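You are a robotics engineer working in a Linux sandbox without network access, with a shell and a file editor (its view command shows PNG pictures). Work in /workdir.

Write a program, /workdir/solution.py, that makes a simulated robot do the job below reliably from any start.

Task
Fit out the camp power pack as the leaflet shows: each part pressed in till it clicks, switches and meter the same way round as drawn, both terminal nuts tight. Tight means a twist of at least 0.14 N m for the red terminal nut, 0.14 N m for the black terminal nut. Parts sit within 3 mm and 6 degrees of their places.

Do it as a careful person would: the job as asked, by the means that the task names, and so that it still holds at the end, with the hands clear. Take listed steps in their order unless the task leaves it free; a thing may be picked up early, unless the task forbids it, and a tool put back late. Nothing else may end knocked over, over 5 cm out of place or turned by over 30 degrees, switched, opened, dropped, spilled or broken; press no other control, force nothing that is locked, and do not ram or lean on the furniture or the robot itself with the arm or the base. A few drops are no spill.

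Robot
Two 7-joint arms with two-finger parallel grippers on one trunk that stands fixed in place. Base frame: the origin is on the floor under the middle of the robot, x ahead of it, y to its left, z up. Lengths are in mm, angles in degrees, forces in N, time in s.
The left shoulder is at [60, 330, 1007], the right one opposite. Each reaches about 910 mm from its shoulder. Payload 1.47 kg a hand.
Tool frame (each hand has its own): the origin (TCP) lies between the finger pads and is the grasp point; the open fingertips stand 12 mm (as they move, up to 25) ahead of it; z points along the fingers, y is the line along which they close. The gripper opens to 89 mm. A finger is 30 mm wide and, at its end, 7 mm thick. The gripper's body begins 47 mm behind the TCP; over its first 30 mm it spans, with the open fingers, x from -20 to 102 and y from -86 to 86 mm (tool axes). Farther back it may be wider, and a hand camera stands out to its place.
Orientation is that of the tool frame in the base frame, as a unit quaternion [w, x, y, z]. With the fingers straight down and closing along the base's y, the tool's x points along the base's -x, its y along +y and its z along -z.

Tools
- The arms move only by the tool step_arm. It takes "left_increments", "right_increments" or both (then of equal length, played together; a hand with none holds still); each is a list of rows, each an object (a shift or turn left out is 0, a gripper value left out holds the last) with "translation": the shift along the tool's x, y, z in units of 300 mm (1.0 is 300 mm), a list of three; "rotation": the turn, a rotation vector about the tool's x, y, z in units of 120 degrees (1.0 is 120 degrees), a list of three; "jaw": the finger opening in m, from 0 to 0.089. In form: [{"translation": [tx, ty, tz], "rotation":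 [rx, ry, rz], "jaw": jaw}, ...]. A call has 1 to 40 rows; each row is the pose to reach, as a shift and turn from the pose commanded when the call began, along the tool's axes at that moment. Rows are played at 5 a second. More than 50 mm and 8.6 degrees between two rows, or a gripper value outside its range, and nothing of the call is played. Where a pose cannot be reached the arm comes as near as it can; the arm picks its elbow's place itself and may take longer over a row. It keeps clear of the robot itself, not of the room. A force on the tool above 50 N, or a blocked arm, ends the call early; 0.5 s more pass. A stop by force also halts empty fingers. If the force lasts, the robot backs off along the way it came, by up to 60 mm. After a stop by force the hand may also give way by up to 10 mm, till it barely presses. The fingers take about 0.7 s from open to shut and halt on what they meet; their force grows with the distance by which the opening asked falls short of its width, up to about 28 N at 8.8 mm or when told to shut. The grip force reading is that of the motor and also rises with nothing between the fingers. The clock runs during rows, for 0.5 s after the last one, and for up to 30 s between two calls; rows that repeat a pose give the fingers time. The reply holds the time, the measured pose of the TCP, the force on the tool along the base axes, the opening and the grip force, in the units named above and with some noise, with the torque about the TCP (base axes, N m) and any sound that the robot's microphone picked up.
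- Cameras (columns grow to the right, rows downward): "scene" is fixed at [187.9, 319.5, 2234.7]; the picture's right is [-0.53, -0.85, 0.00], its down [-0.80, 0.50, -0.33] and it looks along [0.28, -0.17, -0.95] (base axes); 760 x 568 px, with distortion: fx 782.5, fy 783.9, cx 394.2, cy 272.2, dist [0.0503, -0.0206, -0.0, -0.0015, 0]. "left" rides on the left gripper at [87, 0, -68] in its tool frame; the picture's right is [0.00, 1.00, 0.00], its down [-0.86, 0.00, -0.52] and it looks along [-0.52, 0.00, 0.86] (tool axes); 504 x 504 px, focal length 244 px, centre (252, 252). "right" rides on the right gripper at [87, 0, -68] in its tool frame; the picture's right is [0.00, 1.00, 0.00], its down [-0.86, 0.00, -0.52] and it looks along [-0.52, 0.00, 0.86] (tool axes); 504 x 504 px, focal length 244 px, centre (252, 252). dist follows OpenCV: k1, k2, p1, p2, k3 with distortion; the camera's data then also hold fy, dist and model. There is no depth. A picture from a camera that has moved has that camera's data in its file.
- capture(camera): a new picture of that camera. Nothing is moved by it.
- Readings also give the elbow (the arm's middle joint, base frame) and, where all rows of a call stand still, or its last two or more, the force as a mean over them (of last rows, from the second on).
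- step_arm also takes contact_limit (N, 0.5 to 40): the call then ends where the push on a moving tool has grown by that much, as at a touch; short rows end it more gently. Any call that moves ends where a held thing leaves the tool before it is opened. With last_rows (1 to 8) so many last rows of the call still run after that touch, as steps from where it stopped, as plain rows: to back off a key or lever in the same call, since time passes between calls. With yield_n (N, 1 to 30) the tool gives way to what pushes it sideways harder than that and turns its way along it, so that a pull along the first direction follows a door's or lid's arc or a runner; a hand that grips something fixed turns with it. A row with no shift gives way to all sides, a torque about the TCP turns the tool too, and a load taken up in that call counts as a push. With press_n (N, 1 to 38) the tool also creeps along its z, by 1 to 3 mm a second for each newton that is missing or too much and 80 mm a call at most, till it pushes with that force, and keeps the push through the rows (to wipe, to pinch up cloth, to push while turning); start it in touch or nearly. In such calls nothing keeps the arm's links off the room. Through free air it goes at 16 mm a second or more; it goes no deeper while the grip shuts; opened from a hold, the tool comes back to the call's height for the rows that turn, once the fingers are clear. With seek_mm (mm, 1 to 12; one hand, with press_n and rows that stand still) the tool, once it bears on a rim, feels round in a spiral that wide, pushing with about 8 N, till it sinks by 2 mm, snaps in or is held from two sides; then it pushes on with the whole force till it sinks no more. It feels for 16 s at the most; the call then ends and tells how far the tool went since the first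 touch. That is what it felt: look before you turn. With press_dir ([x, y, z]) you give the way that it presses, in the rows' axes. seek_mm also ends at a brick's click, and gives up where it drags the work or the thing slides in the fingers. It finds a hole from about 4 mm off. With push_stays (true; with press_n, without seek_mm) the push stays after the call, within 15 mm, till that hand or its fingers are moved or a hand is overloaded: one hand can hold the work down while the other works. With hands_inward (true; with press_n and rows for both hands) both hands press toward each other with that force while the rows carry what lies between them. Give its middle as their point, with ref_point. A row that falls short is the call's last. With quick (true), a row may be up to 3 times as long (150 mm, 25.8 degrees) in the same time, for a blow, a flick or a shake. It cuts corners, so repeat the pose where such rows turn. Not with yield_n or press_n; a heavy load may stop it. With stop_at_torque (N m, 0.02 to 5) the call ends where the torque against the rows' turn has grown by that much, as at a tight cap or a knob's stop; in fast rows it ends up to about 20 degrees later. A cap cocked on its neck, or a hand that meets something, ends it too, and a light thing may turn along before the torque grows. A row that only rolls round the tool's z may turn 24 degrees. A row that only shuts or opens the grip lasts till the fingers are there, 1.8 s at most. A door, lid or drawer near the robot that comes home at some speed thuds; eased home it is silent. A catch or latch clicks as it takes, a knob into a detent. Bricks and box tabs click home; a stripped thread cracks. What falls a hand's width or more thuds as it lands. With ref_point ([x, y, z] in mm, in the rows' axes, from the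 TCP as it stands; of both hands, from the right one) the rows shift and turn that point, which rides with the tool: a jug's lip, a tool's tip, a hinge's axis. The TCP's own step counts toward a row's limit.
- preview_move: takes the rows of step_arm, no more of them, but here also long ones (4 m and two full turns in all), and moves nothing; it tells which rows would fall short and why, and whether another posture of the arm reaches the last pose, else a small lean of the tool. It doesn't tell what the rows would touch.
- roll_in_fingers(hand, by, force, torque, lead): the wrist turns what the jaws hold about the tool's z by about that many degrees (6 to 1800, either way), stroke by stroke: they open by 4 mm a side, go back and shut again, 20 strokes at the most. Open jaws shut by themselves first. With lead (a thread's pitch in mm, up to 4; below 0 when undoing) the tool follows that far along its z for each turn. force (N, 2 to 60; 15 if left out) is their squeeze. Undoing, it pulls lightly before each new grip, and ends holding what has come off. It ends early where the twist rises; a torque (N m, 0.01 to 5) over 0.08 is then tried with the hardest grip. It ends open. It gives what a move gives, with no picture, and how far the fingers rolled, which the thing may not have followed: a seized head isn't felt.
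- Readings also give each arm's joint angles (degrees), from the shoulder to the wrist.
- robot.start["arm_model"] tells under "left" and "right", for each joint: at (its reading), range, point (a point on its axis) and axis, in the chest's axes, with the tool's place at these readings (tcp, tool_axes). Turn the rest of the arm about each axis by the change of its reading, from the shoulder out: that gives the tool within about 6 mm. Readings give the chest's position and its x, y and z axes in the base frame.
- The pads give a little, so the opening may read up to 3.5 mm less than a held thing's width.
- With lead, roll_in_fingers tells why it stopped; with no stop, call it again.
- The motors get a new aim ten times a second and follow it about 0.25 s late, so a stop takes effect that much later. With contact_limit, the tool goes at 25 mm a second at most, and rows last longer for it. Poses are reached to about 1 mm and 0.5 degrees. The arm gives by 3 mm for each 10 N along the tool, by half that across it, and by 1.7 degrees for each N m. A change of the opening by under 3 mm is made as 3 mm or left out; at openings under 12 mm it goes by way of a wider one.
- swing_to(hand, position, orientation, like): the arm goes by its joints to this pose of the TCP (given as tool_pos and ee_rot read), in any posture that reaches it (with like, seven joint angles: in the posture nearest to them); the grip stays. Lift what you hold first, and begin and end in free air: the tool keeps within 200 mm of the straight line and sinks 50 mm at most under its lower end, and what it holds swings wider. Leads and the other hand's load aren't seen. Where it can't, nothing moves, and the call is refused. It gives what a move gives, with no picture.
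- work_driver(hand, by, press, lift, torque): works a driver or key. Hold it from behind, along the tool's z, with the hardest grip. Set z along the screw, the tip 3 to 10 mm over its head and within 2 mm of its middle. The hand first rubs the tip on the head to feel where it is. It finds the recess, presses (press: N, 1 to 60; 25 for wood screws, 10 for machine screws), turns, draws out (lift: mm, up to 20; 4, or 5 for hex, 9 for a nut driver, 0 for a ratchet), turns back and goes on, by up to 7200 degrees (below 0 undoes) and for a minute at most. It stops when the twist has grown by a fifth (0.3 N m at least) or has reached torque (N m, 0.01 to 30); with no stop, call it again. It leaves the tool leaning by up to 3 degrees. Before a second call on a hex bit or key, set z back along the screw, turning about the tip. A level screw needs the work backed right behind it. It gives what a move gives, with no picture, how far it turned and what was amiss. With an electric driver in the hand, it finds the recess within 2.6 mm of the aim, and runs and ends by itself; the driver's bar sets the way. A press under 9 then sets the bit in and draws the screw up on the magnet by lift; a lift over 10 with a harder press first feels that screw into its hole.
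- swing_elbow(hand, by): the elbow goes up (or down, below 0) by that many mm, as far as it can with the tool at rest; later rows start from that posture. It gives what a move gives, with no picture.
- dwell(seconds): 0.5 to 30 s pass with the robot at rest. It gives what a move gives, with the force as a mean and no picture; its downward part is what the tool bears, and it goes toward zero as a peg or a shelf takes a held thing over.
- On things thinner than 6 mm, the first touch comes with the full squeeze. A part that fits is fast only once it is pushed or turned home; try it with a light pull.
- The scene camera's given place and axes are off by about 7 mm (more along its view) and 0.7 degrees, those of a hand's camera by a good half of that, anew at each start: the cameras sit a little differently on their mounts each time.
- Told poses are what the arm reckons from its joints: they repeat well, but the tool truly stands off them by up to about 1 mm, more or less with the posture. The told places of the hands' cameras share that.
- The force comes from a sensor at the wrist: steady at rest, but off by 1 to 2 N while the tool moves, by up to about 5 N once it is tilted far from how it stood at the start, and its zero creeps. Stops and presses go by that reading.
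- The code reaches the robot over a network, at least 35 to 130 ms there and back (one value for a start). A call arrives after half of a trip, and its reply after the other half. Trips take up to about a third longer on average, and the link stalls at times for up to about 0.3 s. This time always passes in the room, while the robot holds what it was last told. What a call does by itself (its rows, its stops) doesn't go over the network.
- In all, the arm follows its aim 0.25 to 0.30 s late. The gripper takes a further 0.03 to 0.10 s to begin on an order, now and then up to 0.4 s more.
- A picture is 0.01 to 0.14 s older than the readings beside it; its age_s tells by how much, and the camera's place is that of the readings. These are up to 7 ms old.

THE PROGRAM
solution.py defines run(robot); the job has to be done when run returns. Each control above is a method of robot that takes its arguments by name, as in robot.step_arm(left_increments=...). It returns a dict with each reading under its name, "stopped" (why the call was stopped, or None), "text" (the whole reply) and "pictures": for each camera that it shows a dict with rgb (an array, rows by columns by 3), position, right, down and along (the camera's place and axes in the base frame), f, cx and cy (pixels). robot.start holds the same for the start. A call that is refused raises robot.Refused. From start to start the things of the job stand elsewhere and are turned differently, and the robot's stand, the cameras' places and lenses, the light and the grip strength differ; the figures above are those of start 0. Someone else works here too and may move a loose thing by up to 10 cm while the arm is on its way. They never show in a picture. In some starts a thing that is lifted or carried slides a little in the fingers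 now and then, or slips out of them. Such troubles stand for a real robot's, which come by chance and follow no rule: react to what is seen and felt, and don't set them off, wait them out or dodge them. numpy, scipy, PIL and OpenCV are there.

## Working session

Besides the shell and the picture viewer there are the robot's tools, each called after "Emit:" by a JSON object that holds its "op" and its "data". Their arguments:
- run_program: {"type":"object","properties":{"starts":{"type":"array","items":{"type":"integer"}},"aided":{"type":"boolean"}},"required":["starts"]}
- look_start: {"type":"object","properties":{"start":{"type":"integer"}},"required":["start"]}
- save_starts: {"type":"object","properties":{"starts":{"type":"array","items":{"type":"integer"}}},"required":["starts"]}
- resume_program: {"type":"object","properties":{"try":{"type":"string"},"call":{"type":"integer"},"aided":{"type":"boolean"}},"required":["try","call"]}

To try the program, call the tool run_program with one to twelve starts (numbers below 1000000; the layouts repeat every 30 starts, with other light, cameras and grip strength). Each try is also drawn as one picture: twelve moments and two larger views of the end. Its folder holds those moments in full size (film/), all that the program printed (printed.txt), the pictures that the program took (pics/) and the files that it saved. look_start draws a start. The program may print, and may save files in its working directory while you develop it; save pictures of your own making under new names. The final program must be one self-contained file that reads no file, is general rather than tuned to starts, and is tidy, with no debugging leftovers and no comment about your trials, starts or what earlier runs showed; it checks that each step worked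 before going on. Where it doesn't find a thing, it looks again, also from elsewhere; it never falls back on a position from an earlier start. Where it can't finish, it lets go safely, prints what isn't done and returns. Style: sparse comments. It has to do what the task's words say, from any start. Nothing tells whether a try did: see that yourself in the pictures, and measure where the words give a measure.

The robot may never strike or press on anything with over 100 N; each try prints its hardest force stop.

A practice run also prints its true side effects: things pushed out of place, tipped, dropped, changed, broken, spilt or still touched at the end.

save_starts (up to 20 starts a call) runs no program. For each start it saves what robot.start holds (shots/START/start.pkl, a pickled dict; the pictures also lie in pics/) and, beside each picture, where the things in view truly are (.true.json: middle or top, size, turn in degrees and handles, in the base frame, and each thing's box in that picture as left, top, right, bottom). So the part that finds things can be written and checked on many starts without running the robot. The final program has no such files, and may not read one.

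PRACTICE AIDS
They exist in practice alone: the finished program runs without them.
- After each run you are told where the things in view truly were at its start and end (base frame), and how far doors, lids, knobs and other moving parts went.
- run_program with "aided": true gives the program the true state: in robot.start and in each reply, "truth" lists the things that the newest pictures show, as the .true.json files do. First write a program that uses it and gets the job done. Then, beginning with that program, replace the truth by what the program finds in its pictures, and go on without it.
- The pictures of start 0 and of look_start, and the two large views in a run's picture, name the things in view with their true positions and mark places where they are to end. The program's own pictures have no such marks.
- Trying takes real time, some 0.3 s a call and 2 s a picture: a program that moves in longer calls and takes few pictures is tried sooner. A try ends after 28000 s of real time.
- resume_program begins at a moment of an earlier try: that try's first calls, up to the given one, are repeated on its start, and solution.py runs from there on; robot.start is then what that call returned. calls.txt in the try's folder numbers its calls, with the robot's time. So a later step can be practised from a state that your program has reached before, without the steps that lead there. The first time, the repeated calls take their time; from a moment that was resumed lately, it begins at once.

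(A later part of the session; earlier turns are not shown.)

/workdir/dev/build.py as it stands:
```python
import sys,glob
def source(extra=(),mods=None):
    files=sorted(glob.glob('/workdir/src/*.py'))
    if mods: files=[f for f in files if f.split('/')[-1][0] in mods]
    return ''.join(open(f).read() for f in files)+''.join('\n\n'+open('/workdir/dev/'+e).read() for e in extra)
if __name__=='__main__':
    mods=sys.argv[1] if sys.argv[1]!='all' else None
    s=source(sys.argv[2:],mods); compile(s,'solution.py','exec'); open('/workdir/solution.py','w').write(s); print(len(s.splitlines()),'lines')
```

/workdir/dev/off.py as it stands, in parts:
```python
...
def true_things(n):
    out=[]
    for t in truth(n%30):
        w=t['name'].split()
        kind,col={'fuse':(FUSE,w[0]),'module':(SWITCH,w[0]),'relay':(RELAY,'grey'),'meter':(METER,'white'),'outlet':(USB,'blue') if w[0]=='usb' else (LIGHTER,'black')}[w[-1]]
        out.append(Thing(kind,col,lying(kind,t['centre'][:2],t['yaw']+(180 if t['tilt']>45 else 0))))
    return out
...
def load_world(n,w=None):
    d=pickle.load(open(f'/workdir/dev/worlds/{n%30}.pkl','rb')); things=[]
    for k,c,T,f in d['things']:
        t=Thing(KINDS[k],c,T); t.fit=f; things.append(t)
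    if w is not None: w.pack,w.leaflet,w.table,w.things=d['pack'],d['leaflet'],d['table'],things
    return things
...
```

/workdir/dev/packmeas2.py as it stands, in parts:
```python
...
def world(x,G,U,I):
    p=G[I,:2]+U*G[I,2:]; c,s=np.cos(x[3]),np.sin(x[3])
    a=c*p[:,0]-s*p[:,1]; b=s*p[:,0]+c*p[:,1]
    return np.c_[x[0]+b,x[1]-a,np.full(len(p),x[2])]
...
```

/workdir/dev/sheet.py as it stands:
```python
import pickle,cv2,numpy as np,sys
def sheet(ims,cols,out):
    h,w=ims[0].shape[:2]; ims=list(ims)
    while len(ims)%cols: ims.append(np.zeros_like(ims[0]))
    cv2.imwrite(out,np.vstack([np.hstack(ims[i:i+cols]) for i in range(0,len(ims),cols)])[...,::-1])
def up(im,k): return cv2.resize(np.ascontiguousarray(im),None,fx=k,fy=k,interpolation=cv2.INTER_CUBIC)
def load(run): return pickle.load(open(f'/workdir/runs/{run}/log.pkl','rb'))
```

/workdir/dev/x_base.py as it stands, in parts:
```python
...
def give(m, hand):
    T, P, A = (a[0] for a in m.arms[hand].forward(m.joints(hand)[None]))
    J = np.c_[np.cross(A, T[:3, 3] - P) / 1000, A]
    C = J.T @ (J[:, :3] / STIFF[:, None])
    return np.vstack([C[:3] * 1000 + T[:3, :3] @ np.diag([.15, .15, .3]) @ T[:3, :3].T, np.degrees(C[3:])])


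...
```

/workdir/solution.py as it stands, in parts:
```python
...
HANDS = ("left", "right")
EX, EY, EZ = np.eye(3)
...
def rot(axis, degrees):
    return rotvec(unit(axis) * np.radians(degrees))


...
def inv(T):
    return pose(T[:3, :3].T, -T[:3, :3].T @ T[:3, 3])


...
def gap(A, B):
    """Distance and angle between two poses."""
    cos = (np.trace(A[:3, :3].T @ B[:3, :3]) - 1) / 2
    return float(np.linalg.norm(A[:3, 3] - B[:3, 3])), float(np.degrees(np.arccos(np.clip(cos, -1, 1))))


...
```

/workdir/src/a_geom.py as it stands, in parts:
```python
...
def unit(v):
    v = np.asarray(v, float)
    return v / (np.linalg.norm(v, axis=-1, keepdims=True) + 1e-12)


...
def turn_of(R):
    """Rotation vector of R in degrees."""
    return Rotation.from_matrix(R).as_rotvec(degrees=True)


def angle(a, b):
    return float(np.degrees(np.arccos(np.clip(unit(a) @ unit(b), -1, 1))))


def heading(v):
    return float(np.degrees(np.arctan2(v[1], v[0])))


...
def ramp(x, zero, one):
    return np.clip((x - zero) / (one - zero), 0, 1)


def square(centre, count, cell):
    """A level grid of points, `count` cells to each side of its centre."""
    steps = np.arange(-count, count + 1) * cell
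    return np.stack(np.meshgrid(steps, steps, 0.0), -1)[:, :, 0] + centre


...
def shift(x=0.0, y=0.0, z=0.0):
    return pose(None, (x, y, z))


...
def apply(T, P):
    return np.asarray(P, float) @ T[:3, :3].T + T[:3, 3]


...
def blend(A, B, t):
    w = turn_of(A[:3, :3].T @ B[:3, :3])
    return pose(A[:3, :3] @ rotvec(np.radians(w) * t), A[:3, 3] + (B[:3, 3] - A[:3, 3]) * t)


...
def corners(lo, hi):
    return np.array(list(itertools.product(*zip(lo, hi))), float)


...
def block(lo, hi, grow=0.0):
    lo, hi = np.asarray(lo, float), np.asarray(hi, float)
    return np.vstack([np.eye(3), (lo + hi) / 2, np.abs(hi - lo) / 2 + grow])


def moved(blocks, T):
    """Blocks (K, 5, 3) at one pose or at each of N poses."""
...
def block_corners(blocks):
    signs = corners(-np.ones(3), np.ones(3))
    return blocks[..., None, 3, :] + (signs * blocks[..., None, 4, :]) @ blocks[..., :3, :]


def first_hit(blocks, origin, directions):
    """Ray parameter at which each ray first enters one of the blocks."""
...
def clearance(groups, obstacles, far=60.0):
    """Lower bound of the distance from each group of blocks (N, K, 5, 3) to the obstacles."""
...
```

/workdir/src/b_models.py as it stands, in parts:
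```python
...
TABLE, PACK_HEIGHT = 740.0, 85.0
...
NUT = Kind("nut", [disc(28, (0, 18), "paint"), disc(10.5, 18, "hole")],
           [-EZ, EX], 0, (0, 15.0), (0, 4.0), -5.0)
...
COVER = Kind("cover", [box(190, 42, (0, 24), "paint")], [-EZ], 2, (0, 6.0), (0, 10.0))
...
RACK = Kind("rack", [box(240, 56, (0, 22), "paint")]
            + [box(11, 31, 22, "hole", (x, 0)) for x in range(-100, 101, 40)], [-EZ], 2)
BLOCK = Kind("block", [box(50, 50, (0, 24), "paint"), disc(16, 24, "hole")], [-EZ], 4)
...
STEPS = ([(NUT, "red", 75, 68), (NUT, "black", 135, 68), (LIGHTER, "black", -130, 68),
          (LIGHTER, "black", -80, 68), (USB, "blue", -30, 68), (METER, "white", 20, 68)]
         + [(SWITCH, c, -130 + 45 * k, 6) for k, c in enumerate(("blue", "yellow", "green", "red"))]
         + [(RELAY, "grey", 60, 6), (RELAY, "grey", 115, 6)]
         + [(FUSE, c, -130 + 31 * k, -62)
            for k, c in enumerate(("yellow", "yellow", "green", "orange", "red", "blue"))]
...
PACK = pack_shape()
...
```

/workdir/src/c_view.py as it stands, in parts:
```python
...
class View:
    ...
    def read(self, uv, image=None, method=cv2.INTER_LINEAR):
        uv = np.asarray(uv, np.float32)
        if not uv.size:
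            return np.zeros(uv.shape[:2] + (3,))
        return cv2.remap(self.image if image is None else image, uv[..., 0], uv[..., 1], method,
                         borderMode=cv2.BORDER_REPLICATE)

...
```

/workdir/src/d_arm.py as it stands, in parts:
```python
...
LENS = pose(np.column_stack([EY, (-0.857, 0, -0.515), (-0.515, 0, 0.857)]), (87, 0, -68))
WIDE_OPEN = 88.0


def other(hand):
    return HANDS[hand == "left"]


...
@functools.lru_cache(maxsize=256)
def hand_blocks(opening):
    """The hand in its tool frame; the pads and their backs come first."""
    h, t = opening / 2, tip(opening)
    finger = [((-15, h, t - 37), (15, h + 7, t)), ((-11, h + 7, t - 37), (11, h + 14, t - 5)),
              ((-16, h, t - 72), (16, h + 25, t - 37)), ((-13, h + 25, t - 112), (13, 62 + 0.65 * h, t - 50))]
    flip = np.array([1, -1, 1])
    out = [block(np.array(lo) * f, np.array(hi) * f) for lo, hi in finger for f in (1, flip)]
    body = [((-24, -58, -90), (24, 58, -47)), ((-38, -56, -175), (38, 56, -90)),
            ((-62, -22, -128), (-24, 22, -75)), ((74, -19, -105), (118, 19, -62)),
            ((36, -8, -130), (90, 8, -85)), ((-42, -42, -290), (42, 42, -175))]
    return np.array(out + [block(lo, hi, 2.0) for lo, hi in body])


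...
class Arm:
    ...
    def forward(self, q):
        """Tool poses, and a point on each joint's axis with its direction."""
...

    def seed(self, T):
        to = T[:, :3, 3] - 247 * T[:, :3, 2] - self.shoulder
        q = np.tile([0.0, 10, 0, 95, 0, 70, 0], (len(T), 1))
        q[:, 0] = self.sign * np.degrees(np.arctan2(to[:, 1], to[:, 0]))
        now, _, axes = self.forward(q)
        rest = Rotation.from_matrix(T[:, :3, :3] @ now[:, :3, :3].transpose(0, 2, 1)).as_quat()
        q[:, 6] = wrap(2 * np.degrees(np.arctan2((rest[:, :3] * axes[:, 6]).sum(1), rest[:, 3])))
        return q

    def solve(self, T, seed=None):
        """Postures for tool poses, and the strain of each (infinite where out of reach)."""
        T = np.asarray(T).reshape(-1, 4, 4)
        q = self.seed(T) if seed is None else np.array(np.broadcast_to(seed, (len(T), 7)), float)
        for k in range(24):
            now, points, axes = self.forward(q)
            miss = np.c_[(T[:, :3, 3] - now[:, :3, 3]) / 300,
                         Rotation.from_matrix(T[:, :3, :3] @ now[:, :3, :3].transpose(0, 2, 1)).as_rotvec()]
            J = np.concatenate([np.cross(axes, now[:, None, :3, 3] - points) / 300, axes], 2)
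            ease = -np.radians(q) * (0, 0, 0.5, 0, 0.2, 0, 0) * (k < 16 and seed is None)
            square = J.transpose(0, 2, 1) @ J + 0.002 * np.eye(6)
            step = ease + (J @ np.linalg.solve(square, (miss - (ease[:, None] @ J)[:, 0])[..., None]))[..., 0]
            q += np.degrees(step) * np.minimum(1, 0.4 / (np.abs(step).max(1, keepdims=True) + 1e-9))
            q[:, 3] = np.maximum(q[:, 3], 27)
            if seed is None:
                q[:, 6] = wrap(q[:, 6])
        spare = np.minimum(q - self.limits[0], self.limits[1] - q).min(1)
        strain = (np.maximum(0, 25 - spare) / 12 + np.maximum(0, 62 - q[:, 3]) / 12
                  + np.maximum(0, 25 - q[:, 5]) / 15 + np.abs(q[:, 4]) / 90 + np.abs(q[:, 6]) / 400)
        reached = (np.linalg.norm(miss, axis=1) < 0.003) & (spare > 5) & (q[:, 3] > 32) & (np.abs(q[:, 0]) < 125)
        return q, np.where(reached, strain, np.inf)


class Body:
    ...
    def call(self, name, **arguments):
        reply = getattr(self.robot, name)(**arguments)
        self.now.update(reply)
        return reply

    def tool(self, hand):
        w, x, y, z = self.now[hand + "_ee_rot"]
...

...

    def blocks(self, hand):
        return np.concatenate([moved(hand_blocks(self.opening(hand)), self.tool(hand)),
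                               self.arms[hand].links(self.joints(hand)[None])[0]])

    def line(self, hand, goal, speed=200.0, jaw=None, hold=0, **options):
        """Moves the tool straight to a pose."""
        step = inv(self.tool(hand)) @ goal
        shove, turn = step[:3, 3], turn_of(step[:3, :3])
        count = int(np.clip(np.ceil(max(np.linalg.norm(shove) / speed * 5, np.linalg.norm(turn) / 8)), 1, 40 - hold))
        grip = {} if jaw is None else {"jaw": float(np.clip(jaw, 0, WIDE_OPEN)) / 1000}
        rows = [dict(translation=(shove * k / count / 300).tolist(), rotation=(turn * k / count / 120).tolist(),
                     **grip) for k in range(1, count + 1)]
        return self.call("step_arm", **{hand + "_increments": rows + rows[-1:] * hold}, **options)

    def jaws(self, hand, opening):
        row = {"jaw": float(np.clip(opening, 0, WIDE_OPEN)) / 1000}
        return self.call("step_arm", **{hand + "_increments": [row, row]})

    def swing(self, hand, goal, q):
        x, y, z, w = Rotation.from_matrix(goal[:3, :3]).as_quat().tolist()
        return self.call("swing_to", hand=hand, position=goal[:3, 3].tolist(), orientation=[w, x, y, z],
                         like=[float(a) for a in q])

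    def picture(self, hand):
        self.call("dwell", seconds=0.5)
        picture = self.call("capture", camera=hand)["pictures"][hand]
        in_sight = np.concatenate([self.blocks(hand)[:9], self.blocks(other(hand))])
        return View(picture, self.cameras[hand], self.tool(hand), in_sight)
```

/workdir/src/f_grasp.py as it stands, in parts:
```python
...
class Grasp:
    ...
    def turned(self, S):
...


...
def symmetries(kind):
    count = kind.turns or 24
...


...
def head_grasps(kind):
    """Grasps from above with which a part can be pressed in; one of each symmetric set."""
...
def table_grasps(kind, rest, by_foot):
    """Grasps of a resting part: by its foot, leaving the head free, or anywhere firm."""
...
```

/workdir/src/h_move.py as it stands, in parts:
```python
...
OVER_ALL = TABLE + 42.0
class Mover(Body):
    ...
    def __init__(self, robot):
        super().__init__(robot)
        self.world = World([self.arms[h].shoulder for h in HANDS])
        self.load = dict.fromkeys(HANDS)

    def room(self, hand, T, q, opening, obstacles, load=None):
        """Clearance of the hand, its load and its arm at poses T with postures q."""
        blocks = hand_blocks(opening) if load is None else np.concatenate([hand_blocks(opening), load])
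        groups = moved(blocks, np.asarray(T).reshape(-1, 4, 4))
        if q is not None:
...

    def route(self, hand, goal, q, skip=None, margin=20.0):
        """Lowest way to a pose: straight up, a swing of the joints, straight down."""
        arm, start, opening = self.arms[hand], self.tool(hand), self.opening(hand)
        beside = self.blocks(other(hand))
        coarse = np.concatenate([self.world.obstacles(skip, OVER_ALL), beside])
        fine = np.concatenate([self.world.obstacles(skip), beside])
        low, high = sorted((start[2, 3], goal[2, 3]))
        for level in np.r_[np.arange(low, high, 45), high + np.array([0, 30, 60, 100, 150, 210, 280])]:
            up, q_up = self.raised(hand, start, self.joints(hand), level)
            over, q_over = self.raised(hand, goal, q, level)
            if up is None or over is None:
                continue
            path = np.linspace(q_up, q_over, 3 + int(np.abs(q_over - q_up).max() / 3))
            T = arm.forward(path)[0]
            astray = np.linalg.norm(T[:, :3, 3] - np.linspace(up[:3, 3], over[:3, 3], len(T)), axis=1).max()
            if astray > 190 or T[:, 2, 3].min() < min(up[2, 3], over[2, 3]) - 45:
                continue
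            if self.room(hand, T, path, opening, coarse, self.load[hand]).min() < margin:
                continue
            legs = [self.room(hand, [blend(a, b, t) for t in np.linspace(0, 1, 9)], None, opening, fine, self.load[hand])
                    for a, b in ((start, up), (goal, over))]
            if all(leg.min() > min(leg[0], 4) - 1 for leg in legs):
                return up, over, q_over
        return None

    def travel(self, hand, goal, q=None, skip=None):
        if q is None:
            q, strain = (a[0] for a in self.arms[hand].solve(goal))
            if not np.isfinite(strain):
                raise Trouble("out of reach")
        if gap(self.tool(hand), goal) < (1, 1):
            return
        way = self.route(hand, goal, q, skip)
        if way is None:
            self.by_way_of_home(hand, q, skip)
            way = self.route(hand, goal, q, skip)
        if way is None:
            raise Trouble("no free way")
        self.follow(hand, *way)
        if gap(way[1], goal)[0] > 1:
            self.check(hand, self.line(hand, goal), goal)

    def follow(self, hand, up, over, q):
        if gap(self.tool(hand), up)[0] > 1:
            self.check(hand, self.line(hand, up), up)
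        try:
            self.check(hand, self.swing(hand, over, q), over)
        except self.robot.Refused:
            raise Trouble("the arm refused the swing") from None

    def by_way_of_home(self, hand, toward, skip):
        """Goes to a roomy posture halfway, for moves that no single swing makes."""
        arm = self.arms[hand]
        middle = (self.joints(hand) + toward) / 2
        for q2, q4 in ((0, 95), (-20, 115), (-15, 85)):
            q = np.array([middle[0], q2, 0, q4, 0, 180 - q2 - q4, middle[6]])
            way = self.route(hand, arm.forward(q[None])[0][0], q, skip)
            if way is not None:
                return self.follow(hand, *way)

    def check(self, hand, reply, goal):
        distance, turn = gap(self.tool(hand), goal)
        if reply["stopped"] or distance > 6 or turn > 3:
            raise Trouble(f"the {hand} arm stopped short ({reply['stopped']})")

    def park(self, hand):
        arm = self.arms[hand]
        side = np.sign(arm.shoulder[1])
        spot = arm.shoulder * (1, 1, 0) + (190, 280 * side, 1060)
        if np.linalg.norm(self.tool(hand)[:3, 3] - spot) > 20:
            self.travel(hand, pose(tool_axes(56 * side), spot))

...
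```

```bash
cd /workdir; cat > src/g_world.py <<'E'


# ---------------------------------------------------------------- what stands where

class Trouble(Exception):
    """A step did not work out."""


class Thing:
    """A loose thing, or a part that has been fitted."""

    def __init__(self, kind, colour, T):
        self.kind, self.colour, self.pose = kind, colour, T
        self.fitted, self.fit, self.share = False, 0.0, 0.0

    def __str__(self):
        return f"{self.colour} {self.kind.name}"

    @property
    def middle(self):
        return apply(self.pose, self.kind.shape.middle)

    @property
    def rest(self):
        return int(np.argmax([rest[2, :3] @ self.pose[2, :3] for rest in self.kind.rests]))

    def blocks(self):
        return moved(self.kind.shape.blocks, self.pose)

    def bodies(self):
        return [apply(self.pose, s.points) for s in self.kind.shape.solids if not s.flat]


class Hold:
    """A thing in a hand: its pose in the tool frame, and the opening that holds it."""

    def __init__(self, thing, T, width):
        self.thing, self.pose, self.width = thing, T, width

    def blocks(self):
        return moved(self.thing.kind.shape.blocks, self.pose)


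class World:
    """The table, the pack, the leaflet and the things round them, as last seen."""

    def __init__(self, shoulders):
        self.pack = self.leaflet = self.table = None
        self.things = []
        self.columns = np.array([block((x - 62, y - 62, TABLE), (x + 62, y + 62, z + 50)) for x, y, z in shoulders])

    def loose(self):
        return [t for t in self.things if not t.fitted]

    def within(self, P):
        """How far points lie inside the table's edge."""
        outline = np.float32(self.table[:, :2])
        return np.array([cv2.pointPolygonTest(outline, (float(x), float(y)), True) for x, y, _ in P])

    def fixtures(self):
        """Convex bodies that hide the table."""
        sheet = apply(self.leaflet, corners((-218, -4, -3), (218, 300, 0)))
        under = apply(self.leaflet, corners((-218, 0, 0), (218, 430, 0))) * (1, 1, 0) + TABLE * EZ
        case = apply(self.pack, corners((-162, -102, -PACK_HEIGHT), (162, 102, 0)))
        return ([np.vstack([sheet, under]), case] + list(block_corners(moved(PACK.blocks[1:], self.pack)))
                + [body for t in self.things if t.fitted for body in t.bodies()])

    def obstacles(self, skip=None, floor=TABLE):
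        if self.pack is None:
            return np.concatenate([[block((-500, -2000, 0), (2000, 2000, 1005))], self.columns])
        out = [[block((-500, -2000, 0), (2000, 2000, floor))], self.columns, moved(PACK.blocks, self.pack)]
        if self.leaflet is None:
            out.append(moved(block((-420, 180, -85), (420, 700, 180))[None], self.pack))
        else:
            out.append(moved(block((-222, -4, -12), (222, 305, 4))[None], self.leaflet))
        return np.concatenate(out + [t.blocks() for t in self.things if t is not skip])
E
python - <<'E'
p='/workdir/src/d_arm.py'; s=open(p).read()
s=s.replace('''def hand_blocks(opening):
    """The hand in its tool frame; the pads and their backs come first."""''','''def hand_blocks(opening, sweep=0.0):
    """The hand in its tool frame, drawn out backward by `sweep`; the pads and their backs come first."""''')
s=s.replace('''    return np.array(out + [block(lo, hi, 2.0) for lo, hi in body])''','''    out = np.array(out + [block(lo, hi, 2.0) for lo, hi in body])
    out[:, 3:, 2] += (-sweep / 2, sweep / 2)
    return out''')
a=s.index('    def blocks(self, hand):'); b=s.index('    def jaws(')
s=s[:a]+'''    def blocks(self, hand):
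        return np.concatenate([moved(hand_blocks(self.opening(hand)), self.tool(hand)),
                               self.arms[hand].links(self.joints(hand)[None])[0]])

    def play(self, hand, poses, jaw=None, hold=0, **options):
        """Takes the tool through poses, one a row, counted from where it is now."""
        back = inv(self.tool(hand))
        grip = {} if jaw is None else {"jaw": float(np.clip(jaw, 0, WIDE_OPEN)) / 1000}
        rows = [dict(translation=((back @ T)[:3, 3] / 300).tolist(),
                     rotation=(turn_of((back @ T)[:3, :3]) / 120).tolist(), **grip) for T in poses]
        return self.call("step_arm", **{hand + "_increments": rows + rows[-1:] * hold}, **options)

    def line(self, hand, goal, speed=200.0, hold=0, **options):
        """Moves the tool straight to a pose."""
        start = self.tool(hand)
        distance, turn = gap(start, goal)
        count = int(np.clip(np.ceil(max(distance / speed * 5, turn / 8)), 1, 40 - hold))
        return self.play(hand, [blend(start, goal, k / count) for k in range(1, count + 1)], hold=hold, **options)

'''+s[b:]
s=s.replace('''    def seed(self, T):''','''    def give(self, q):
        """Shift and turn of the tool for each newton on it, along the base's axes."""
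        T, points, axes = (a[0] for a in self.forward(q[None]))
        J = np.c_[np.cross(axes, T[:3, 3] - points) / 1000, axes]
        joints = J.T @ (J[:, :3] / JOINT_STIFFNESS[:, None])
        wrist = T[:3, :3] @ np.diag([0.15, 0.15, 0.3]) @ T[:3, :3].T
        return np.vstack([joints[:3] * 1000 + wrist, np.degrees(joints[3:])])

    def seed(self, T):''')
s=s.replace('WIDE_OPEN = 88.0\n','WIDE_OPEN = 88.0\nJOINT_STIFFNESS = np.array([1500.0, 1500, 1000, 1000, 1000, 800, 800])\n')
s=s.replace('''        T = np.asarray(T).reshape(-1, 4, 4)
        q = self.seed''','''        T = np.asarray(T).reshape(-1, 4, 4)
        if not len(T):
            return np.zeros((0, 7)), np.zeros(0)
        q = self.seed''')
open(p,'w').write(s)
p='/workdir/src/h_move.py'; s=open(p).read()
s=s.replace('''        self.load = dict.fromkeys(HANDS)

    def room(self, hand, T, q, opening, obstacles, load=None):
        """Clearance of the hand, its load and its arm at poses T with postures q."""
        blocks = hand_blocks(opening) if load is None else np.concatenate([hand_blocks(opening), load])
''','''        self.held = dict.fromkeys(HANDS)
        self.hint = None

    def beside(self, hand):
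        """The other arm and what it holds."""
        far = other(hand)
        load = [moved(self.held[far].blocks(), self.tool(far))] if self.held[far] else []
        return np.concatenate([self.blocks(far)] + load)

    def room(self, hand, T, q, obstacles):
        """Clearance of the hand, its load and its arm at poses T with postures q."""
        load = [self.held[hand].blocks()] if self.held[hand] else []
        blocks = np.concatenate([hand_blocks(self.opening(hand))] + load)
''')
s=s.replace('def route(self, hand, goal, q, skip=None, margin=20.0)','def route(self, hand, goal, q, margin=20.0)')
s=s.replace('''        arm, start, opening = self.arms[hand], self.tool(hand), self.opening(hand)
        beside = self.blocks(other(hand))
        coarse = np.concatenate([self.world.obstacles(skip, OVER_ALL), beside])
        fine = np.concatenate([self.world.obstacles(skip), beside])
''','''        arm, start = self.arms[hand], self.tool(hand)
        coarse, fine = (np.concatenate([self.world.obstacles(floor=z), self.beside(hand)]) for z in (OVER_ALL, TABLE))
''')
s=s.replace('self.room(hand, T, path, opening, coarse, self.load[hand])','self.room(hand, T, path, coarse)')
s=s.replace('''None, opening, fine, self.load[hand])''','''None, fine)''')
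s=s.replace('q=None, skip=None','q=None').replace('goal, q, skip)','goal, q)').replace('(hand, q, skip)','(hand, q)').replace('toward, skip','toward').replace('[0][0], q, skip)','[0][0], q)')
a=s.index('    def check('); b=s.index('    def park(')
s=s[:a]+'''    def check(self, hand, reply, goal=None):
        """Raises Trouble if the hand has lost its load or has not got to the goal."""
        hold = self.held[hand]
        if hold and self.opening(hand) < hold.width - 4:
            self.held[hand], self.hint = None, self.tool(hand)[:3, 3]
            raise Trouble(f"the {hold.thing} slipped out of the fingers")
        if goal is not None and (reply["stopped"] or np.any(np.array(gap(self.tool(hand), goal)) > (6, 3))):
            raise Trouble(f"the {hand} arm stopped short ({reply['stopped']})")

    def go(self, hand, goal, speed=200.0, **options):
        self.check(hand, self.line(hand, goal, speed, **options), goal)

'''+s[b:]
s=s.replace('self.check(hand, self.line(hand, goal), goal)','self.go(hand, goal)').replace('self.check(hand, self.line(hand, up), up)','self.go(hand, up)')
s=s.replace('''self.blocks(other(hand))])
        free = self.room(hand, poses, q, self.opening(hand), obstacles, self.load[hand]) > 22''','''self.beside(hand)])
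        free = self.room(hand, poses, q, obstacles) > 22''')
open(p,'w').write(s)
E
cat > src/i_plan.py <<'E'


# ---------------------------------------------------------------- planning

STAND_OFF = 75.0
PLAY = (14.0, 7.0)


def mouth(kind):
    """Height of a part's origin over the face where it first meets its place."""
    return {NUT: 17.0, COVER: 17.0}.get(kind, 0.0)


class Planner(Mover):
    """Chooses hands, grasps and the way from the table to a place on the pack."""

    def __init__(self, robot):
        super().__init__(robot)
        self.site, self.known = None, {}

    def aim_at(self, x, y):
        self.site, self.known = shift(x, y), {}

    def remembered(self, key, work):
        if key not in self.known:
            self.known[key] = work()
        return self.known[key]

    def rate(self, hand, poses, openings, skip=None, margin=0.0, back=STAND_OFF):
        """Costs of tool poses that are come at along the fingers, and the postures that far back."""
        arm, poses = self.arms[hand], np.asarray(poses)
        q, cost = np.zeros((len(poses), 7)), np.full(len(poses), np.inf)
        k = np.flatnonzero(np.linalg.norm(poses[:, :3, 3] - 200 * poses[:, :3, 2] - arm.shoulder, axis=1) < 780)
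        q[k], cost[k] = arm.solve(poses[k])
        k = np.flatnonzero(np.isfinite(cost))
        if len(k):
            links = arm.links(q[k])
            q[k], strain = arm.solve(poses[k] @ shift(z=-back), q[k])
            openings = np.broadcast_to(openings, len(poses))[k]
            hands = moved(np.array([hand_blocks(round(o, 1), back) for o in openings]), poses[k])
            tips = clearance(hands[:, :4], self.world.obstacles(skip, TABLE - 20), 15 + margin) - margin - 1
            rest = clearance(np.concatenate([hands[:, 4:], links], 1), self.world.obstacles(skip), 30 + margin) - margin - 3
            cost[k] = np.where((tips > 0) & (rest > 0), np.maximum(cost[k], strain) + 2 * np.exp(-np.abs(tips) / 2.5)
                               + 2 * np.exp(-np.abs(rest) / 6), np.inf)
        return q, cost

    def detour(self, hand, poses):
        """A cost for leaving the hand's present pose."""
        return np.array([min(3.0, d / 25 + a / 15) for d, a in (gap(self.tool(hand), T) for T in poses)])

    def seating(self, hand, kind, grasps, widths):
        """Costs and postures of fitting a part held in each of these ways, for each way round."""
        seats = self.world.pack @ self.site @ shift(z=-kind.sink) @ symmetries(kind)
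        poses = np.array([seats @ G for G in grasps]).reshape(-1, 4, 4)
        q, cost = self.rate(hand, poses, np.repeat(widths, len(seats)) + 9, back=kind.sink + mouth(kind) + 15)
        q, cost = q.reshape(len(grasps), -1, 7), cost.reshape(len(grasps), -1)
        if kind is NUT:
            cost = cost + np.where(self.strokes(q, cost) >= 45, 150 / np.maximum(self.strokes(q, cost), 1), np.inf)
        return q, cost

    @staticmethod
    def strokes(q, cost):
        """How far the hand can turn clockwise from each way round."""
        free = (cost < cost.min(1, keepdims=True) + 2.0)
        free = free & np.roll(free, 1, 1) & (np.abs(q - np.roll(q, 1, 1)).max(2) < 30)
        return 15 * np.cumprod([np.roll(free, k, 1) for k in range(16)], 0).sum(0)

    def head_costs(self, hand, kind):
        """The cost of fitting a part with each head grasp."""
        grasps = head_grasps(kind)
        return self.remembered((hand, kind), lambda: [g.cost for g in grasps] + self.seating(
            hand, kind, [g.pose for g in grasps], [g.width for g in grasps])[1].min(1))

    def station(self, grasps, openings):
        """Where a part passes best between hands at these poses in its frame: cost, pose, postures."""
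        a, b = (grasps[h][:3, 2] for h in HANDS)
        if not 30 < angle(a, b) < 165:
            return np.inf, None, None
        frame = np.column_stack([unit(np.cross(b - a, -a - b)), unit(b - a), unit(-a - b)]).T
        spots, drop = self.remembered("stations", self.stations)
        turns = [rot(EZ, yaw) @ rot(EY, pitch) @ frame for yaw in (0, 30, -30) for pitch in (0, -20)]
        X = np.array([pose(R, spot) for spot in spots for R in turns])
        cost, q = np.repeat(drop, len(turns)), {}
        for hand in HANDS:
            k = np.flatnonzero(np.isfinite(cost))
            q[hand] = np.zeros((len(X), 7))
            q[hand][k], more = self.rate(hand, X[k] @ grasps[hand], openings[hand], margin=22)
            cost[k] += more
        for k in np.argsort(cost)[:10]:
            if np.isfinite(cost[k]):
                arms = {h: self.arms[h].links(q[h][k][None]) for h in HANDS}
                if clearance(arms["left"], arms["right"][0])[0] > 40:
                    return cost[k], X[k], {h: q[h][k] for h in HANDS}
        return np.inf, None, None

    def stations(self):
        """Spots for a handover, and a cost for the fall that a part could take from each."""
        spots = np.array(list(itertools.product(range(300, 620, 75), range(-280, 281, 80), (835, 885, 940))), float)
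        spots = spots[(self.world.within(spots) > 70) & (clearance(
            np.array([[block(p - 30, p + 30)] for p in spots]), self.world.obstacles()) > 22)]
        over_pack = np.all(np.abs(apply(inv(self.world.pack), spots)[:, :2]) < (190, 130), axis=1)
        cost = (spots[:, 2] - 835) / 120 + 0.6 * over_pack + np.abs(spots[:, 1]) / 600
        order = np.argsort(cost)
        order = np.r_[order[~over_pack[order]][:24], order[over_pack[order]][:8]]
        return spots[order], cost[order]

    def passing(self, giver, kind, grasp, width, stay=False):
        """The best way to hand over a part held at `grasp`: cost, the taker's grasp, pose, postures."""
        taker = other(giver)
        heads = [g.turned(S) for g in head_grasps(kind) for S in symmetries(kind)]
        cost = np.repeat(self.head_costs(taker, kind), kind.turns or 24)
        reaching = moved(np.array([hand_blocks(round(g.width + 12, 1), 40.0) for g in heads]),
                         np.array([g.pose for g in heads]))
        apart = clearance(reaching, moved(hand_blocks(round(width + 8, 1), 40.0), grasp), 15.0)
        cost = np.where(apart > 0.3, cost + 3 * np.exp(-np.abs(apart) / 3), np.inf)
        if stay:
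            X = self.tool(giver) @ inv(grasp)
            poses = np.array([X @ g.pose for g in heads])
            here = cost + self.detour(taker, poses @ shift(z=-STAND_OFF))
            k = np.argmin(here)
            if here[k] < cost.min() + 2.5 and np.isfinite(self.arms[taker].solve(poses[k], self.joints(taker))[1][0]):
                return here[k], heads[k], X, None
        best = (np.inf, None, None, None)
        for k in np.argsort(cost)[:5]:
            if cost[k] + 2 < best[0]:
                more, X, q = self.station({giver: grasp, taker: heads[k].pose},
                                          {giver: width + 8, taker: heads[k].width + 12})
                if cost[k] + more < best[0]:
                    best = (cost[k] + more, heads[k], X, q)
        return best

    def leads(self, hand, thing, every_way=True):
        """Grasps of a resting part that lead on to its place, each with a function for the cost of the rest."""
        kind = thing.kind
        if thing.pose[2, 2] > 0.9:
            return [(g.turned(S), lambda cost=cost: cost) for g, cost in zip(head_grasps(kind), self.head_costs(hand, kind))
                    for S in symmetries(kind)[:None if every_way else 1] if np.isfinite(cost)]
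        if not np.isfinite(self.head_costs(other(hand), kind).min()):
            return []
        return [(g, lambda g=g: g.cost + self.remembered((hand, g), lambda: self.passing(hand, kind, g.pose, g.width)[0]) / 2)
                for g in table_grasps(kind, thing.rest, True)]

    def picks(self, hand, thing, grasps, stay):
        """For each grasp: the cost of taking the thing so, the opening to come with and the posture."""
        poses = np.array([thing.pose @ g.pose for g in grasps])
        widths = np.array([g.width for g in grasps])
        q, cost = self.rate(hand, np.repeat(poses, 2, 0), (widths[:, None] + PLAY).ravel())
        narrow = cost.reshape(-1, 2).argmin(1)
        k = 2 * np.arange(len(grasps)) + narrow
        eyes = (poses @ shift(z=-STAND_OFF) @ LENS)[:, :3, 3]
        slant = np.degrees(np.arccos(unit(eyes - thing.middle)[:, 2]))
        blind = first_hit(moved(PACK.blocks[:1], self.world.pack), thing.middle, eyes - thing.middle) < 1
        cost = cost[k] + ramp(slant, 35, 70) * 1.5 + 1.5 * blind
        if stay:
            cost = cost + (self.detour(hand, poses @ shift(z=-STAND_OFF)) if hand == stay else 3.0)
        return cost, widths + np.array(PLAY)[narrow], q[k]

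    def direct_plan(self, thing, stay=None):
        """The best pick from which a part goes on to its place without being put down."""
        options = []
        for hand in HANDS:
            leads = self.leads(hand, thing)
            if leads:
                costs, openings, q = self.picks(hand, thing, [g for g, _ in leads], stay)
                options += [(Plan(cost, thing, hand, g, opening, posture), then)
                            for cost, (g, then), opening, posture in zip(costs, leads, openings, q) if np.isfinite(cost)]
        best = Plan(np.inf)
        for plan, then in sorted(options, key=lambda option: option[0].cost + option[0].grasp.cost):
            if plan.cost + plan.grasp.cost + 1.5 * (thing.pose[2, 2] < 0.9) < best.cost:
                plan.cost += then()
                best = min(best, plan, key=lambda p: p.cost)
        return best

    def free_spots(self, thing):
        """Spots on the table with room for a thing, and a cost for each."""
        spots = square((450, 0, TABLE), 16, 45.0).reshape(-1, 3)
        spots = spots[self.world.within(spots) > 45 + thing.kind.radius]
        r = min(thing.kind.radius, 40)
        room = clearance(np.array([[block(p + (-r, -r, 2), p + (r, r, 30))] for p in spots]),
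                         self.world.obstacles(thing, TABLE - 100), 50.0)
        return spots[room > 15], 1.5 * ramp(room[room > 15], 50, 15)

    def shift_plan(self, thing, stay=None, aside=None):
        """The best way to put a thing down elsewhere: where it can be taken on from, or away from a spot."""
        kind, rest = thing.kind, thing.kind.rests[thing.rest]
        grasps = table_grasps(kind, thing.rest, False)
        starts = sorted((Plan(cost + g.cost, thing, hand, g, opening, posture) for hand in HANDS
                         for g, cost, opening, posture in zip(grasps, *self.picks(hand, thing, grasps, stay))
                         if np.isfinite(cost)), key=lambda p: p.cost)
        starts = [p for hand in HANDS for p in [p for p in starts if p.hand == hand][:6]]
        if not starts:
            return Plan(np.inf)
        spots, cost = self.free_spots(thing)
        reach = {h: np.linalg.norm((spots - self.arms[h].shoulder)[:, :2], axis=1) for h in HANDS}
        cost = cost + np.linalg.norm(spots - thing.middle, axis=1) / 500
        cost[np.min([reach[p.hand] for p in starts], 0) > 770] = np.inf
        best = Plan(np.inf)
        for hand in HANDS:
            leads = [] if aside is not None else self.leads(hand, thing, False)
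            leads = sorted(((then(), k) for k, (g, then) in enumerate(leads) if g.cost < 2.2 or thing.pose[2, 2] > 0.9))[:3]
            if aside is None and not (leads and np.isfinite(leads[0][0])):
                continue
            score = cost + ramp(reach[hand], 600, 780) * 3 + np.where(reach[hand] > 780, np.inf, 0)
            if aside is not None:
                score = score + 9 * ramp(np.linalg.norm(spots - aside, axis=1), 150, 100)
            chosen = np.array([k for k in np.argsort(score)[:20] if np.isfinite(score[k])], int)
            targets = np.array([pose(rot(EZ, yaw), spots[k]) @ rest for k in chosen for yaw in range(0, 360, 30)])
            if not len(targets):
                continue
            after = np.repeat(score[chosen] if aside is not None else cost[chosen], 12)
            after = after + np.where(clearance(moved(kind.shape.blocks, targets),
                                               self.world.obstacles(thing, TABLE - 100)) > 15, 0, np.inf)
            if aside is None:
                held = [self.leads(hand, thing, False)[k][0] for _, k in leads]
                after = after + np.min([more + self.rate(hand, targets @ g.pose, g.width + PLAY[0], thing)[1]
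                                        for g, (more, _) in zip(held, leads)], 0)
            for plan in starts:
                ways = symmetries(kind) if thing.pose[2, 2] > 0.9 else [np.eye(4)]
                order = np.argsort(after + self.far_from(plan.hand, targets))[:max(4, 48 // len(ways))]
                ends = np.array([targets[k] @ S for k in order for S in ways])
                total = plan.cost + np.repeat(after[order], len(ways)) + 0.7 * self.rate(
                    plan.hand, ends @ plan.grasp.pose, plan.grasp.width + PLAY[0], thing)[1]
                if total.min() + 2 < best.cost:
                    best = Plan(total.min() + 2, thing, plan.hand, plan.grasp, plan.opening, plan.q, ends[np.argmin(total)])
        return best

    def far_from(self, hand, poses):
        return 4 * ramp(np.linalg.norm((poses[:, :3, 3] - self.arms[hand].shoulder)[:, :2], axis=1), 640, 790)

    def plan(self, things, stay=None):
        """The next pick that brings one of these parts nearer to its place."""
        best = min((self.direct_plan(t, stay) for t in things), key=lambda p: p.cost)
        if best.cost > 7.5:
            best = min([best] + [self.shift_plan(t, stay) for t in things], key=lambda p: p.cost)
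        return best


class Plan:
    """A pick; with a target, the thing is only to be put down there."""

    def __init__(self, cost, thing=None, hand=None, grasp=None, opening=None, q=None, target=None):
        self.cost, self.thing, self.hand, self.grasp = cost, thing, hand, grasp
        self.opening, self.q, self.target = opening, q, target

    @property
    def pose(self):
        return self.thing.pose @ self.grasp.pose
E
cd dev; cat > t_plan.py <<'E'
from off import *
def world_for(n,m):
    import os
    w=m.world
    if os.path.exists(f'/workdir/dev/worlds/{n}.pkl'): load_world(n,w); return
    w.pack=pickle.load(open('/workdir/dev/packs.pkl','rb'))[n]; w.things=true_things(n); P=w.pack
    w.things+=[Thing(RACK,'wood',P@shift(-328,-105,-85)@RACK.rests[0]),Thing(BLOCK,'wood',P@shift(395,65,-85)@BLOCK.rests[0])]
    w.leaflet=P@shift(0,300,-80)@pose(rot(EX,60)); w.table=apply(P,[(-644,-208,-85),(644,-208,-85),(644,400,-85),(-644,400,-85)])
if __name__=='__main__':
  for n in map(int,sys.argv[1:]):
    class R: start=start(n)
    m=Planner(R); world_for(n,m); w=m.world; t0=time.time(); out=[]
    for kind,col,x,y in STEPS:
        m.aim_at(x,y); c=[t for t in w.loose() if t.kind is kind and t.colour==col]
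        if c:
            p=m.plan(c); txt=''
            if p.target is not None:
                txt=f'{p.hand[0]}{p.cost:.0f}>'; p.thing.pose=p.target; p=m.plan([p.thing])
            if not np.isfinite(p.cost): txt+='FAIL(%s %s)'%(c[0],apply(inv(w.pack),c[0].middle)[:2].round()); t=c[0]
            else: txt+=f'{p.hand[0]}{p.cost:.1f}'+('!' if p.target is not None else ''); t=p.thing
            out.append(kind.name[:2]+':'+txt)
        else: t=Thing(kind,col,None); w.things.append(t)
        t.pose=w.pack@shift(x,y,-kind.sink); t.fitted=True
    print(n,f'{time.time()-t0:.0f}s',' '.join(out),flush=True)
E
export OMP_NUM_THREADS=1 OPENBLAS_NUM_THREADS=1; python t_plan.py 0 1 2 3 4 5 >/tmp/o1 2>&1 & python t_plan.py 6 7 8 9 10 11; wait; cat /tmp/o1
```

```text
6 21s nu:r1.9 nu:r2.8 li:r1.4 li:r1.9 US:r2.4 vo:r1.7 sw:l2.8 sw:l7>l2.7 sw:l3.2 sw:l7>l2.8 re:l2.2 re:r2.5 fu:l3.4 fu:FAIL(yellow fuse [-199.  -61.]) fu:r3.4 fu:l2.9 fu:l3.6 fu:r3.8 co:l0.9 ke:r3.4
7 11s nu:r1.9 nu:r2.3 li:l1.5 li:r2.6 US:r2.1 vo:r1.6 sw:l3.2 sw:l2.9 sw:l3.0 sw:l2.9 re:l2.4 re:r2.4 fu:l3.4 fu:l3.3 fu:l3.4 fu:r9>r3.0 fu:l3.4 fu:r3.4 co:l0.7 ke:r6.1
8 22s nu:r1.8 nu:r2.0 li:r1.4 li:r1.7 US:r1.6 vo:r1.6 sw:r4.6 sw:r9>r2.7 sw:r2.9 sw:l2.7 re:r2.2 re:r7>r2.2 fu:l3.7 fu:r4.0 fu:l3.9 fu:r4.8 fu:l4.5 fu:r3.6 co:l0.8 ke:r4.1
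9 18s nu:r1.8 nu:r1.8 li:l1.7 li:r5.6 US:r1.9 vo:r1.9 sw:l3.2 sw:l5>l2.7 sw:l3.4 sw:l3.3 re:l2.3 re:r3.2 fu:l3.4 fu:l8>l2.9 fu:r9>r3.1 fu:l3.3 fu:l2.9 fu:r7>r3.4 co:l1.1 ke:r3.3
10 37s nu:r1.8 nu:r4.1 li:r2.3 li:r2.2 US:r1.9 vo:r1.9 sw:l3.8 sw:l3.1 sw:l2.7 sw:l5>l2.7 re:r2.6 re:r6>r2.7 fu:l3.5 fu:l3.4 fu:l9>l2.9 fu:l6>l3.0 fu:l9>l3.0 fu:l9>l3.4 co:l2.5 ke:r5>r3.1
11 17s nu:r1.9 nu:r2.1 li:l2.5 li:r2.6 US:r2.1 vo:r1.9 sw:r7>r2.6 sw:l6>l2.8 sw:l3.1 sw:l3.0 re:r2.5 re:r2.9 fu:l3.4 fu:FAIL(yellow fuse [-189.  -48.]) fu:l3.7 fu:l3.1 fu:l3.7 fu:l4.1 co:l0.7 ke:r3.3
0 16s nu:r2.9 nu:r2.2 li:r4.8 li:r5.3 US:l3.0 vo:r3.3 sw:l4.1 sw:l3.6 sw:r3.4 sw:l3.2 re:r2.5 re:r3.4 fu:l3.5 fu:l3.2 fu:l9>l3.2 fu:l8>l3.1 fu:r7>r3.1 fu:l3.6 co:FAIL(clear cover [-298.  127.]) ke:r4.1
1 10s nu:r2.5 nu:r3.6 li:l1.4 li:l1.9 US:r1.6 vo:r2.4 sw:r3.3 sw:l4.9 sw:l2.8 sw:l3.0 re:r2.2 re:r2.9 fu:l9>l3.4 fu:FAIL(yellow fuse [-339. -154.]) fu:r4.0 fu:r3.1 fu:r3.3 fu:l3.6 co:l1.0 ke:r3.0
2 14s nu:l3.3 nu:r3.9 li:l1.7 li:FAIL(black lighter outlet [ 95. 182.]) US:l3.5 vo:l2.7 sw:l6>r2.7 sw:l7>r2.6 sw:r3.6 sw:r8>r2.5 re:r2.3 re:r2.4 fu:l4.7 fu:l7>l3.6 fu:l3.4 fu:l3.2 fu:FAIL(red fuse [-147.  187.]) fu:l3.5 co:FAIL(clear cover [-289.  235.]) ke:r2.9
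3 44s nu:r1.8 nu:r1.9 li:l1.6 li:r1.8 US:r1.5 vo:r1.7 sw:r8>r2.6 sw:l8>l2.7 sw:l3.2 sw:l3.0 re:r2.5 re:l2.6 fu:l3.5 fu:l3.3 fu:l3.2 fu:l3.2 fu:l8>l3.2 fu:l4.3 co:FAIL(clear cover [-31. 148.]) ke:r8>r3.3
4 17s nu:r1.9 nu:r1.9 li:r1.4 li:l1.7 US:r1.6 vo:r1.6 sw:l2.6 sw:r3.8 sw:r3.0 sw:r4.0 re:r2.5 re:r7>r2.6 fu:l3.5 fu:l3.2 fu:r3.3 fu:l3.2 fu:r7>l2.9 fu:r9>l3.2 co:l0.8 ke:r4.8
5 17s nu:r1.8 nu:l2.4 li:l1.4 li:r1.6 US:r1.9 vo:l1.7 sw:l8>l2.7 sw:r2.6 sw:l4.1 sw:l6>l2.6 re:l2.1 re:l2.7 fu:l3.4 fu:l3.1 fu:l8>l3.0 fu:l3.2 fu:r3.4 fu:l3.6 co:l0.7 ke:r3.4
```

```bash
cd /workdir/dev; cat > t_why.py <<'E'
from t_plan import *
def draw(w,t,size=300,half=150,extra=None):
    im=np.full((size,size,3),200,np.uint8); c=t.middle; k=size/2/half
    def px(P): return np.int32(np.round(np.c_[-(P[:,1]-c[1])*k+size/2,-(P[:,0]-c[0])*k+size/2]*16))
    B=[(b,(90,90,90)) for b in w.obstacles()[3:]]+[(b,(255,0,0)) for b in t.blocks()]
    for b,col in B: cv2.fillConvexPoly(im,cv2.convexHull(px(block_corners(b))),col,cv2.LINE_AA,4)
    if extra is not None:
        for b in extra: cv2.polylines(im,[cv2.convexHull(px(block_corners(b)))],True,(0,0,255),1,cv2.LINE_AA,4)
    return im
if __name__=='__main__':
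  ims=[]
  for a in sys.argv[1:]:
    n,i=map(int,a.split(':'))
    class R: start=start(n)
    m=Planner(R); world_for(n,m); w=m.world
    for j,(kind,col,x,y) in enumerate(STEPS[:i+1]):
        m.aim_at(x,y); c=[t for t in w.loose() if t.kind is kind and t.colour==col]
        if not c: continue
        t=m.plan(c).thing if len(c)>1 else c[0]; t=t or c[0]
        if j<i: t.pose=w.pack@shift(x,y,-kind.sink); t.fitted=True
    print(a,t,t.middle.round(),'pack',w.pack[:2,3].round(),'yaw',round(heading(t.pose[:3,2 if t.pose[2,2]<.9 else 0])),[(h,round(np.linalg.norm((t.middle-m.arms[h].shoulder)[:2]))) for h in HANDS])
    G=table_grasps(kind,t.rest,False); P=np.array([t.pose@g.pose for g in G])
    free=[min(clearance(moved(hand_blocks(g.width+7,75.),T)[None,:4],w.obstacles(None,TABLE-20))[0]-1,clearance(moved(hand_blocks(g.width+7,75.),T)[None,4:],w.obstacles())[0]-3) for g,T in zip(G,P)]
    for h in HANDS:
        s=m.arms[h].solve(P)[1]; print('  ',h,len(G),'ik',np.isfinite(s).sum(),'free',(np.array(free)>0).sum(),'best free with ik',max([round(f,1) for f,x in zip(free,s) if np.isfinite(x)],default=None),'seat',m.head_costs(h,kind).min().round(1))
    ims.append(draw(w,t))
  sheet(ims,4,'/tmp/a.png')
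E
python t_why.py 6:13 11:13 1:13 0:18 2:3 2:16 2:18 3:18; python -c "
from off import *
print(start(0)['arm_model']['left']['range'])"
```

```text
6:13 yellow fuse [444. 148. 745.] pack [505. -51.] yaw -8 [('left', 425), ('right', 613)]
   left 40 ik 37 free 0 best free with ik -10.8 seat 1.1
   right 40 ik 34 free 0 best free with ik -11.3 seat 1.1
11:13 yellow fuse [557. 139. 745.] pack [606. -50.] yaw -44 [('left', 533), ('right', 684)]
   left 40 ik 38 free 0 best free with ik -11.9 seat 1.1
   right 40 ik 25 free 0 best free with ik -11.9 seat 1.1
1:13 yellow fuse [249. 289. 745.] pack [405. -50.] yaw -162 [('left', 194), ('right', 647)]
   left 40 ik 12 free 0 best free with ik -2.0 seat 1.1
   right 40 ik 28 free 0 best free with ik -3.1 seat 1.1
0:18 clear cover [780. 298. 752.] pack [654.  -0.] yaw 87 [('left', 721), ('right', 955)]
   left 22 ik 6 free 16 best free with ik 2.5 seat 0.5
   right 22 ik 0 free 16 best free with ik None seat 0.5
2:3 black lighter outlet [836.   6. 755.] pack [655. 101.] yaw 0 [('left', 841), ('right', 846)]
   left 264 ik 24 free 106 best free with ik -18.9 seat 1.3
   right 264 ik 20 free 106 best free with ik -21.1 seat inf
2:16 red fuse [842. 247. 745.] pack [655. 101.] yaw -63 [('left', 787), ('right', 972)]
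   left 40 ik 10 free 23 best free with ik -5.4 seat 1.0
   right 40 ik 0 free 23 best free with ik None seat 1.3
2:18 clear cover [890. 389. 752.] pack [655. 101.] yaw 91 [('left', 832), ('right', 1098)]
   left 22 ik 0 free 20 best free with ik None seat 0.5
   right 22 ik 0 free 20 best free with ik None seat 1.1
3:18 clear cover [703.  32. 752.] pack [555.   0.] yaw 93 [('left', 709), ('right', 737)]
   left 22 ik 12 free 0 best free with ik -33.3 seat 0.5
   right 22 ik 10 free 0 best free with ik -31.6 seat 0.5
[[-175.0, 175.0], [-116.0, 118.0], [-175.0, 175.0], [-3.0, 181.0], [-175.0, 175.0], [-95.0, 178.0], [-175.0, 175.0]]
```

View /tmp/a.png

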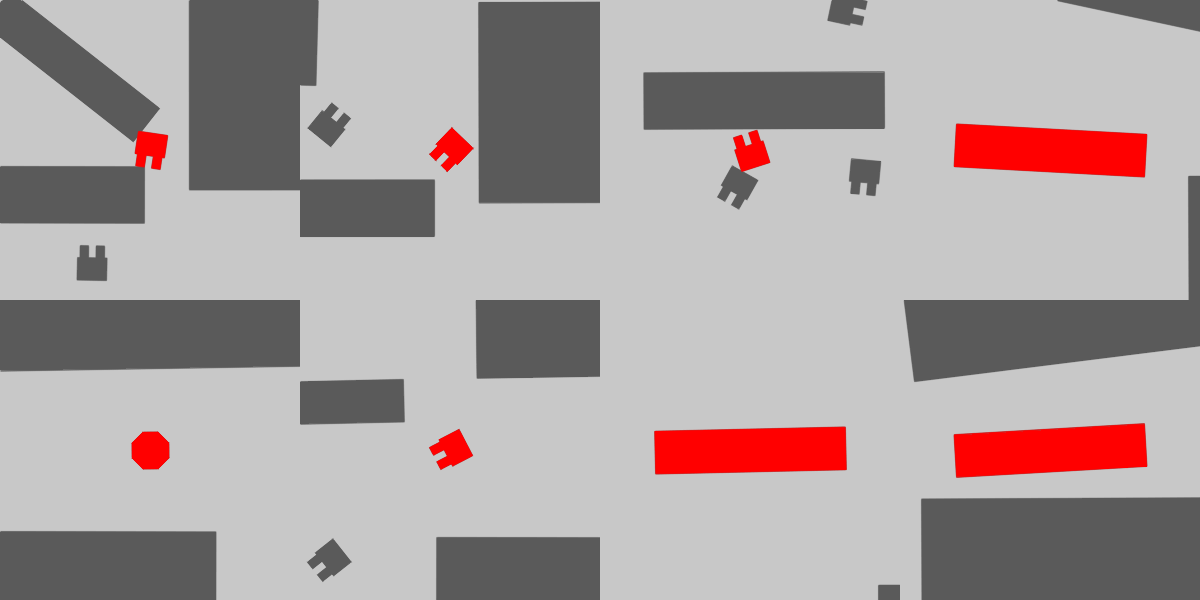

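```bash
cd /workdir; python dev/build.py all log.py x_survey.py
```

```text
1601 lines
```

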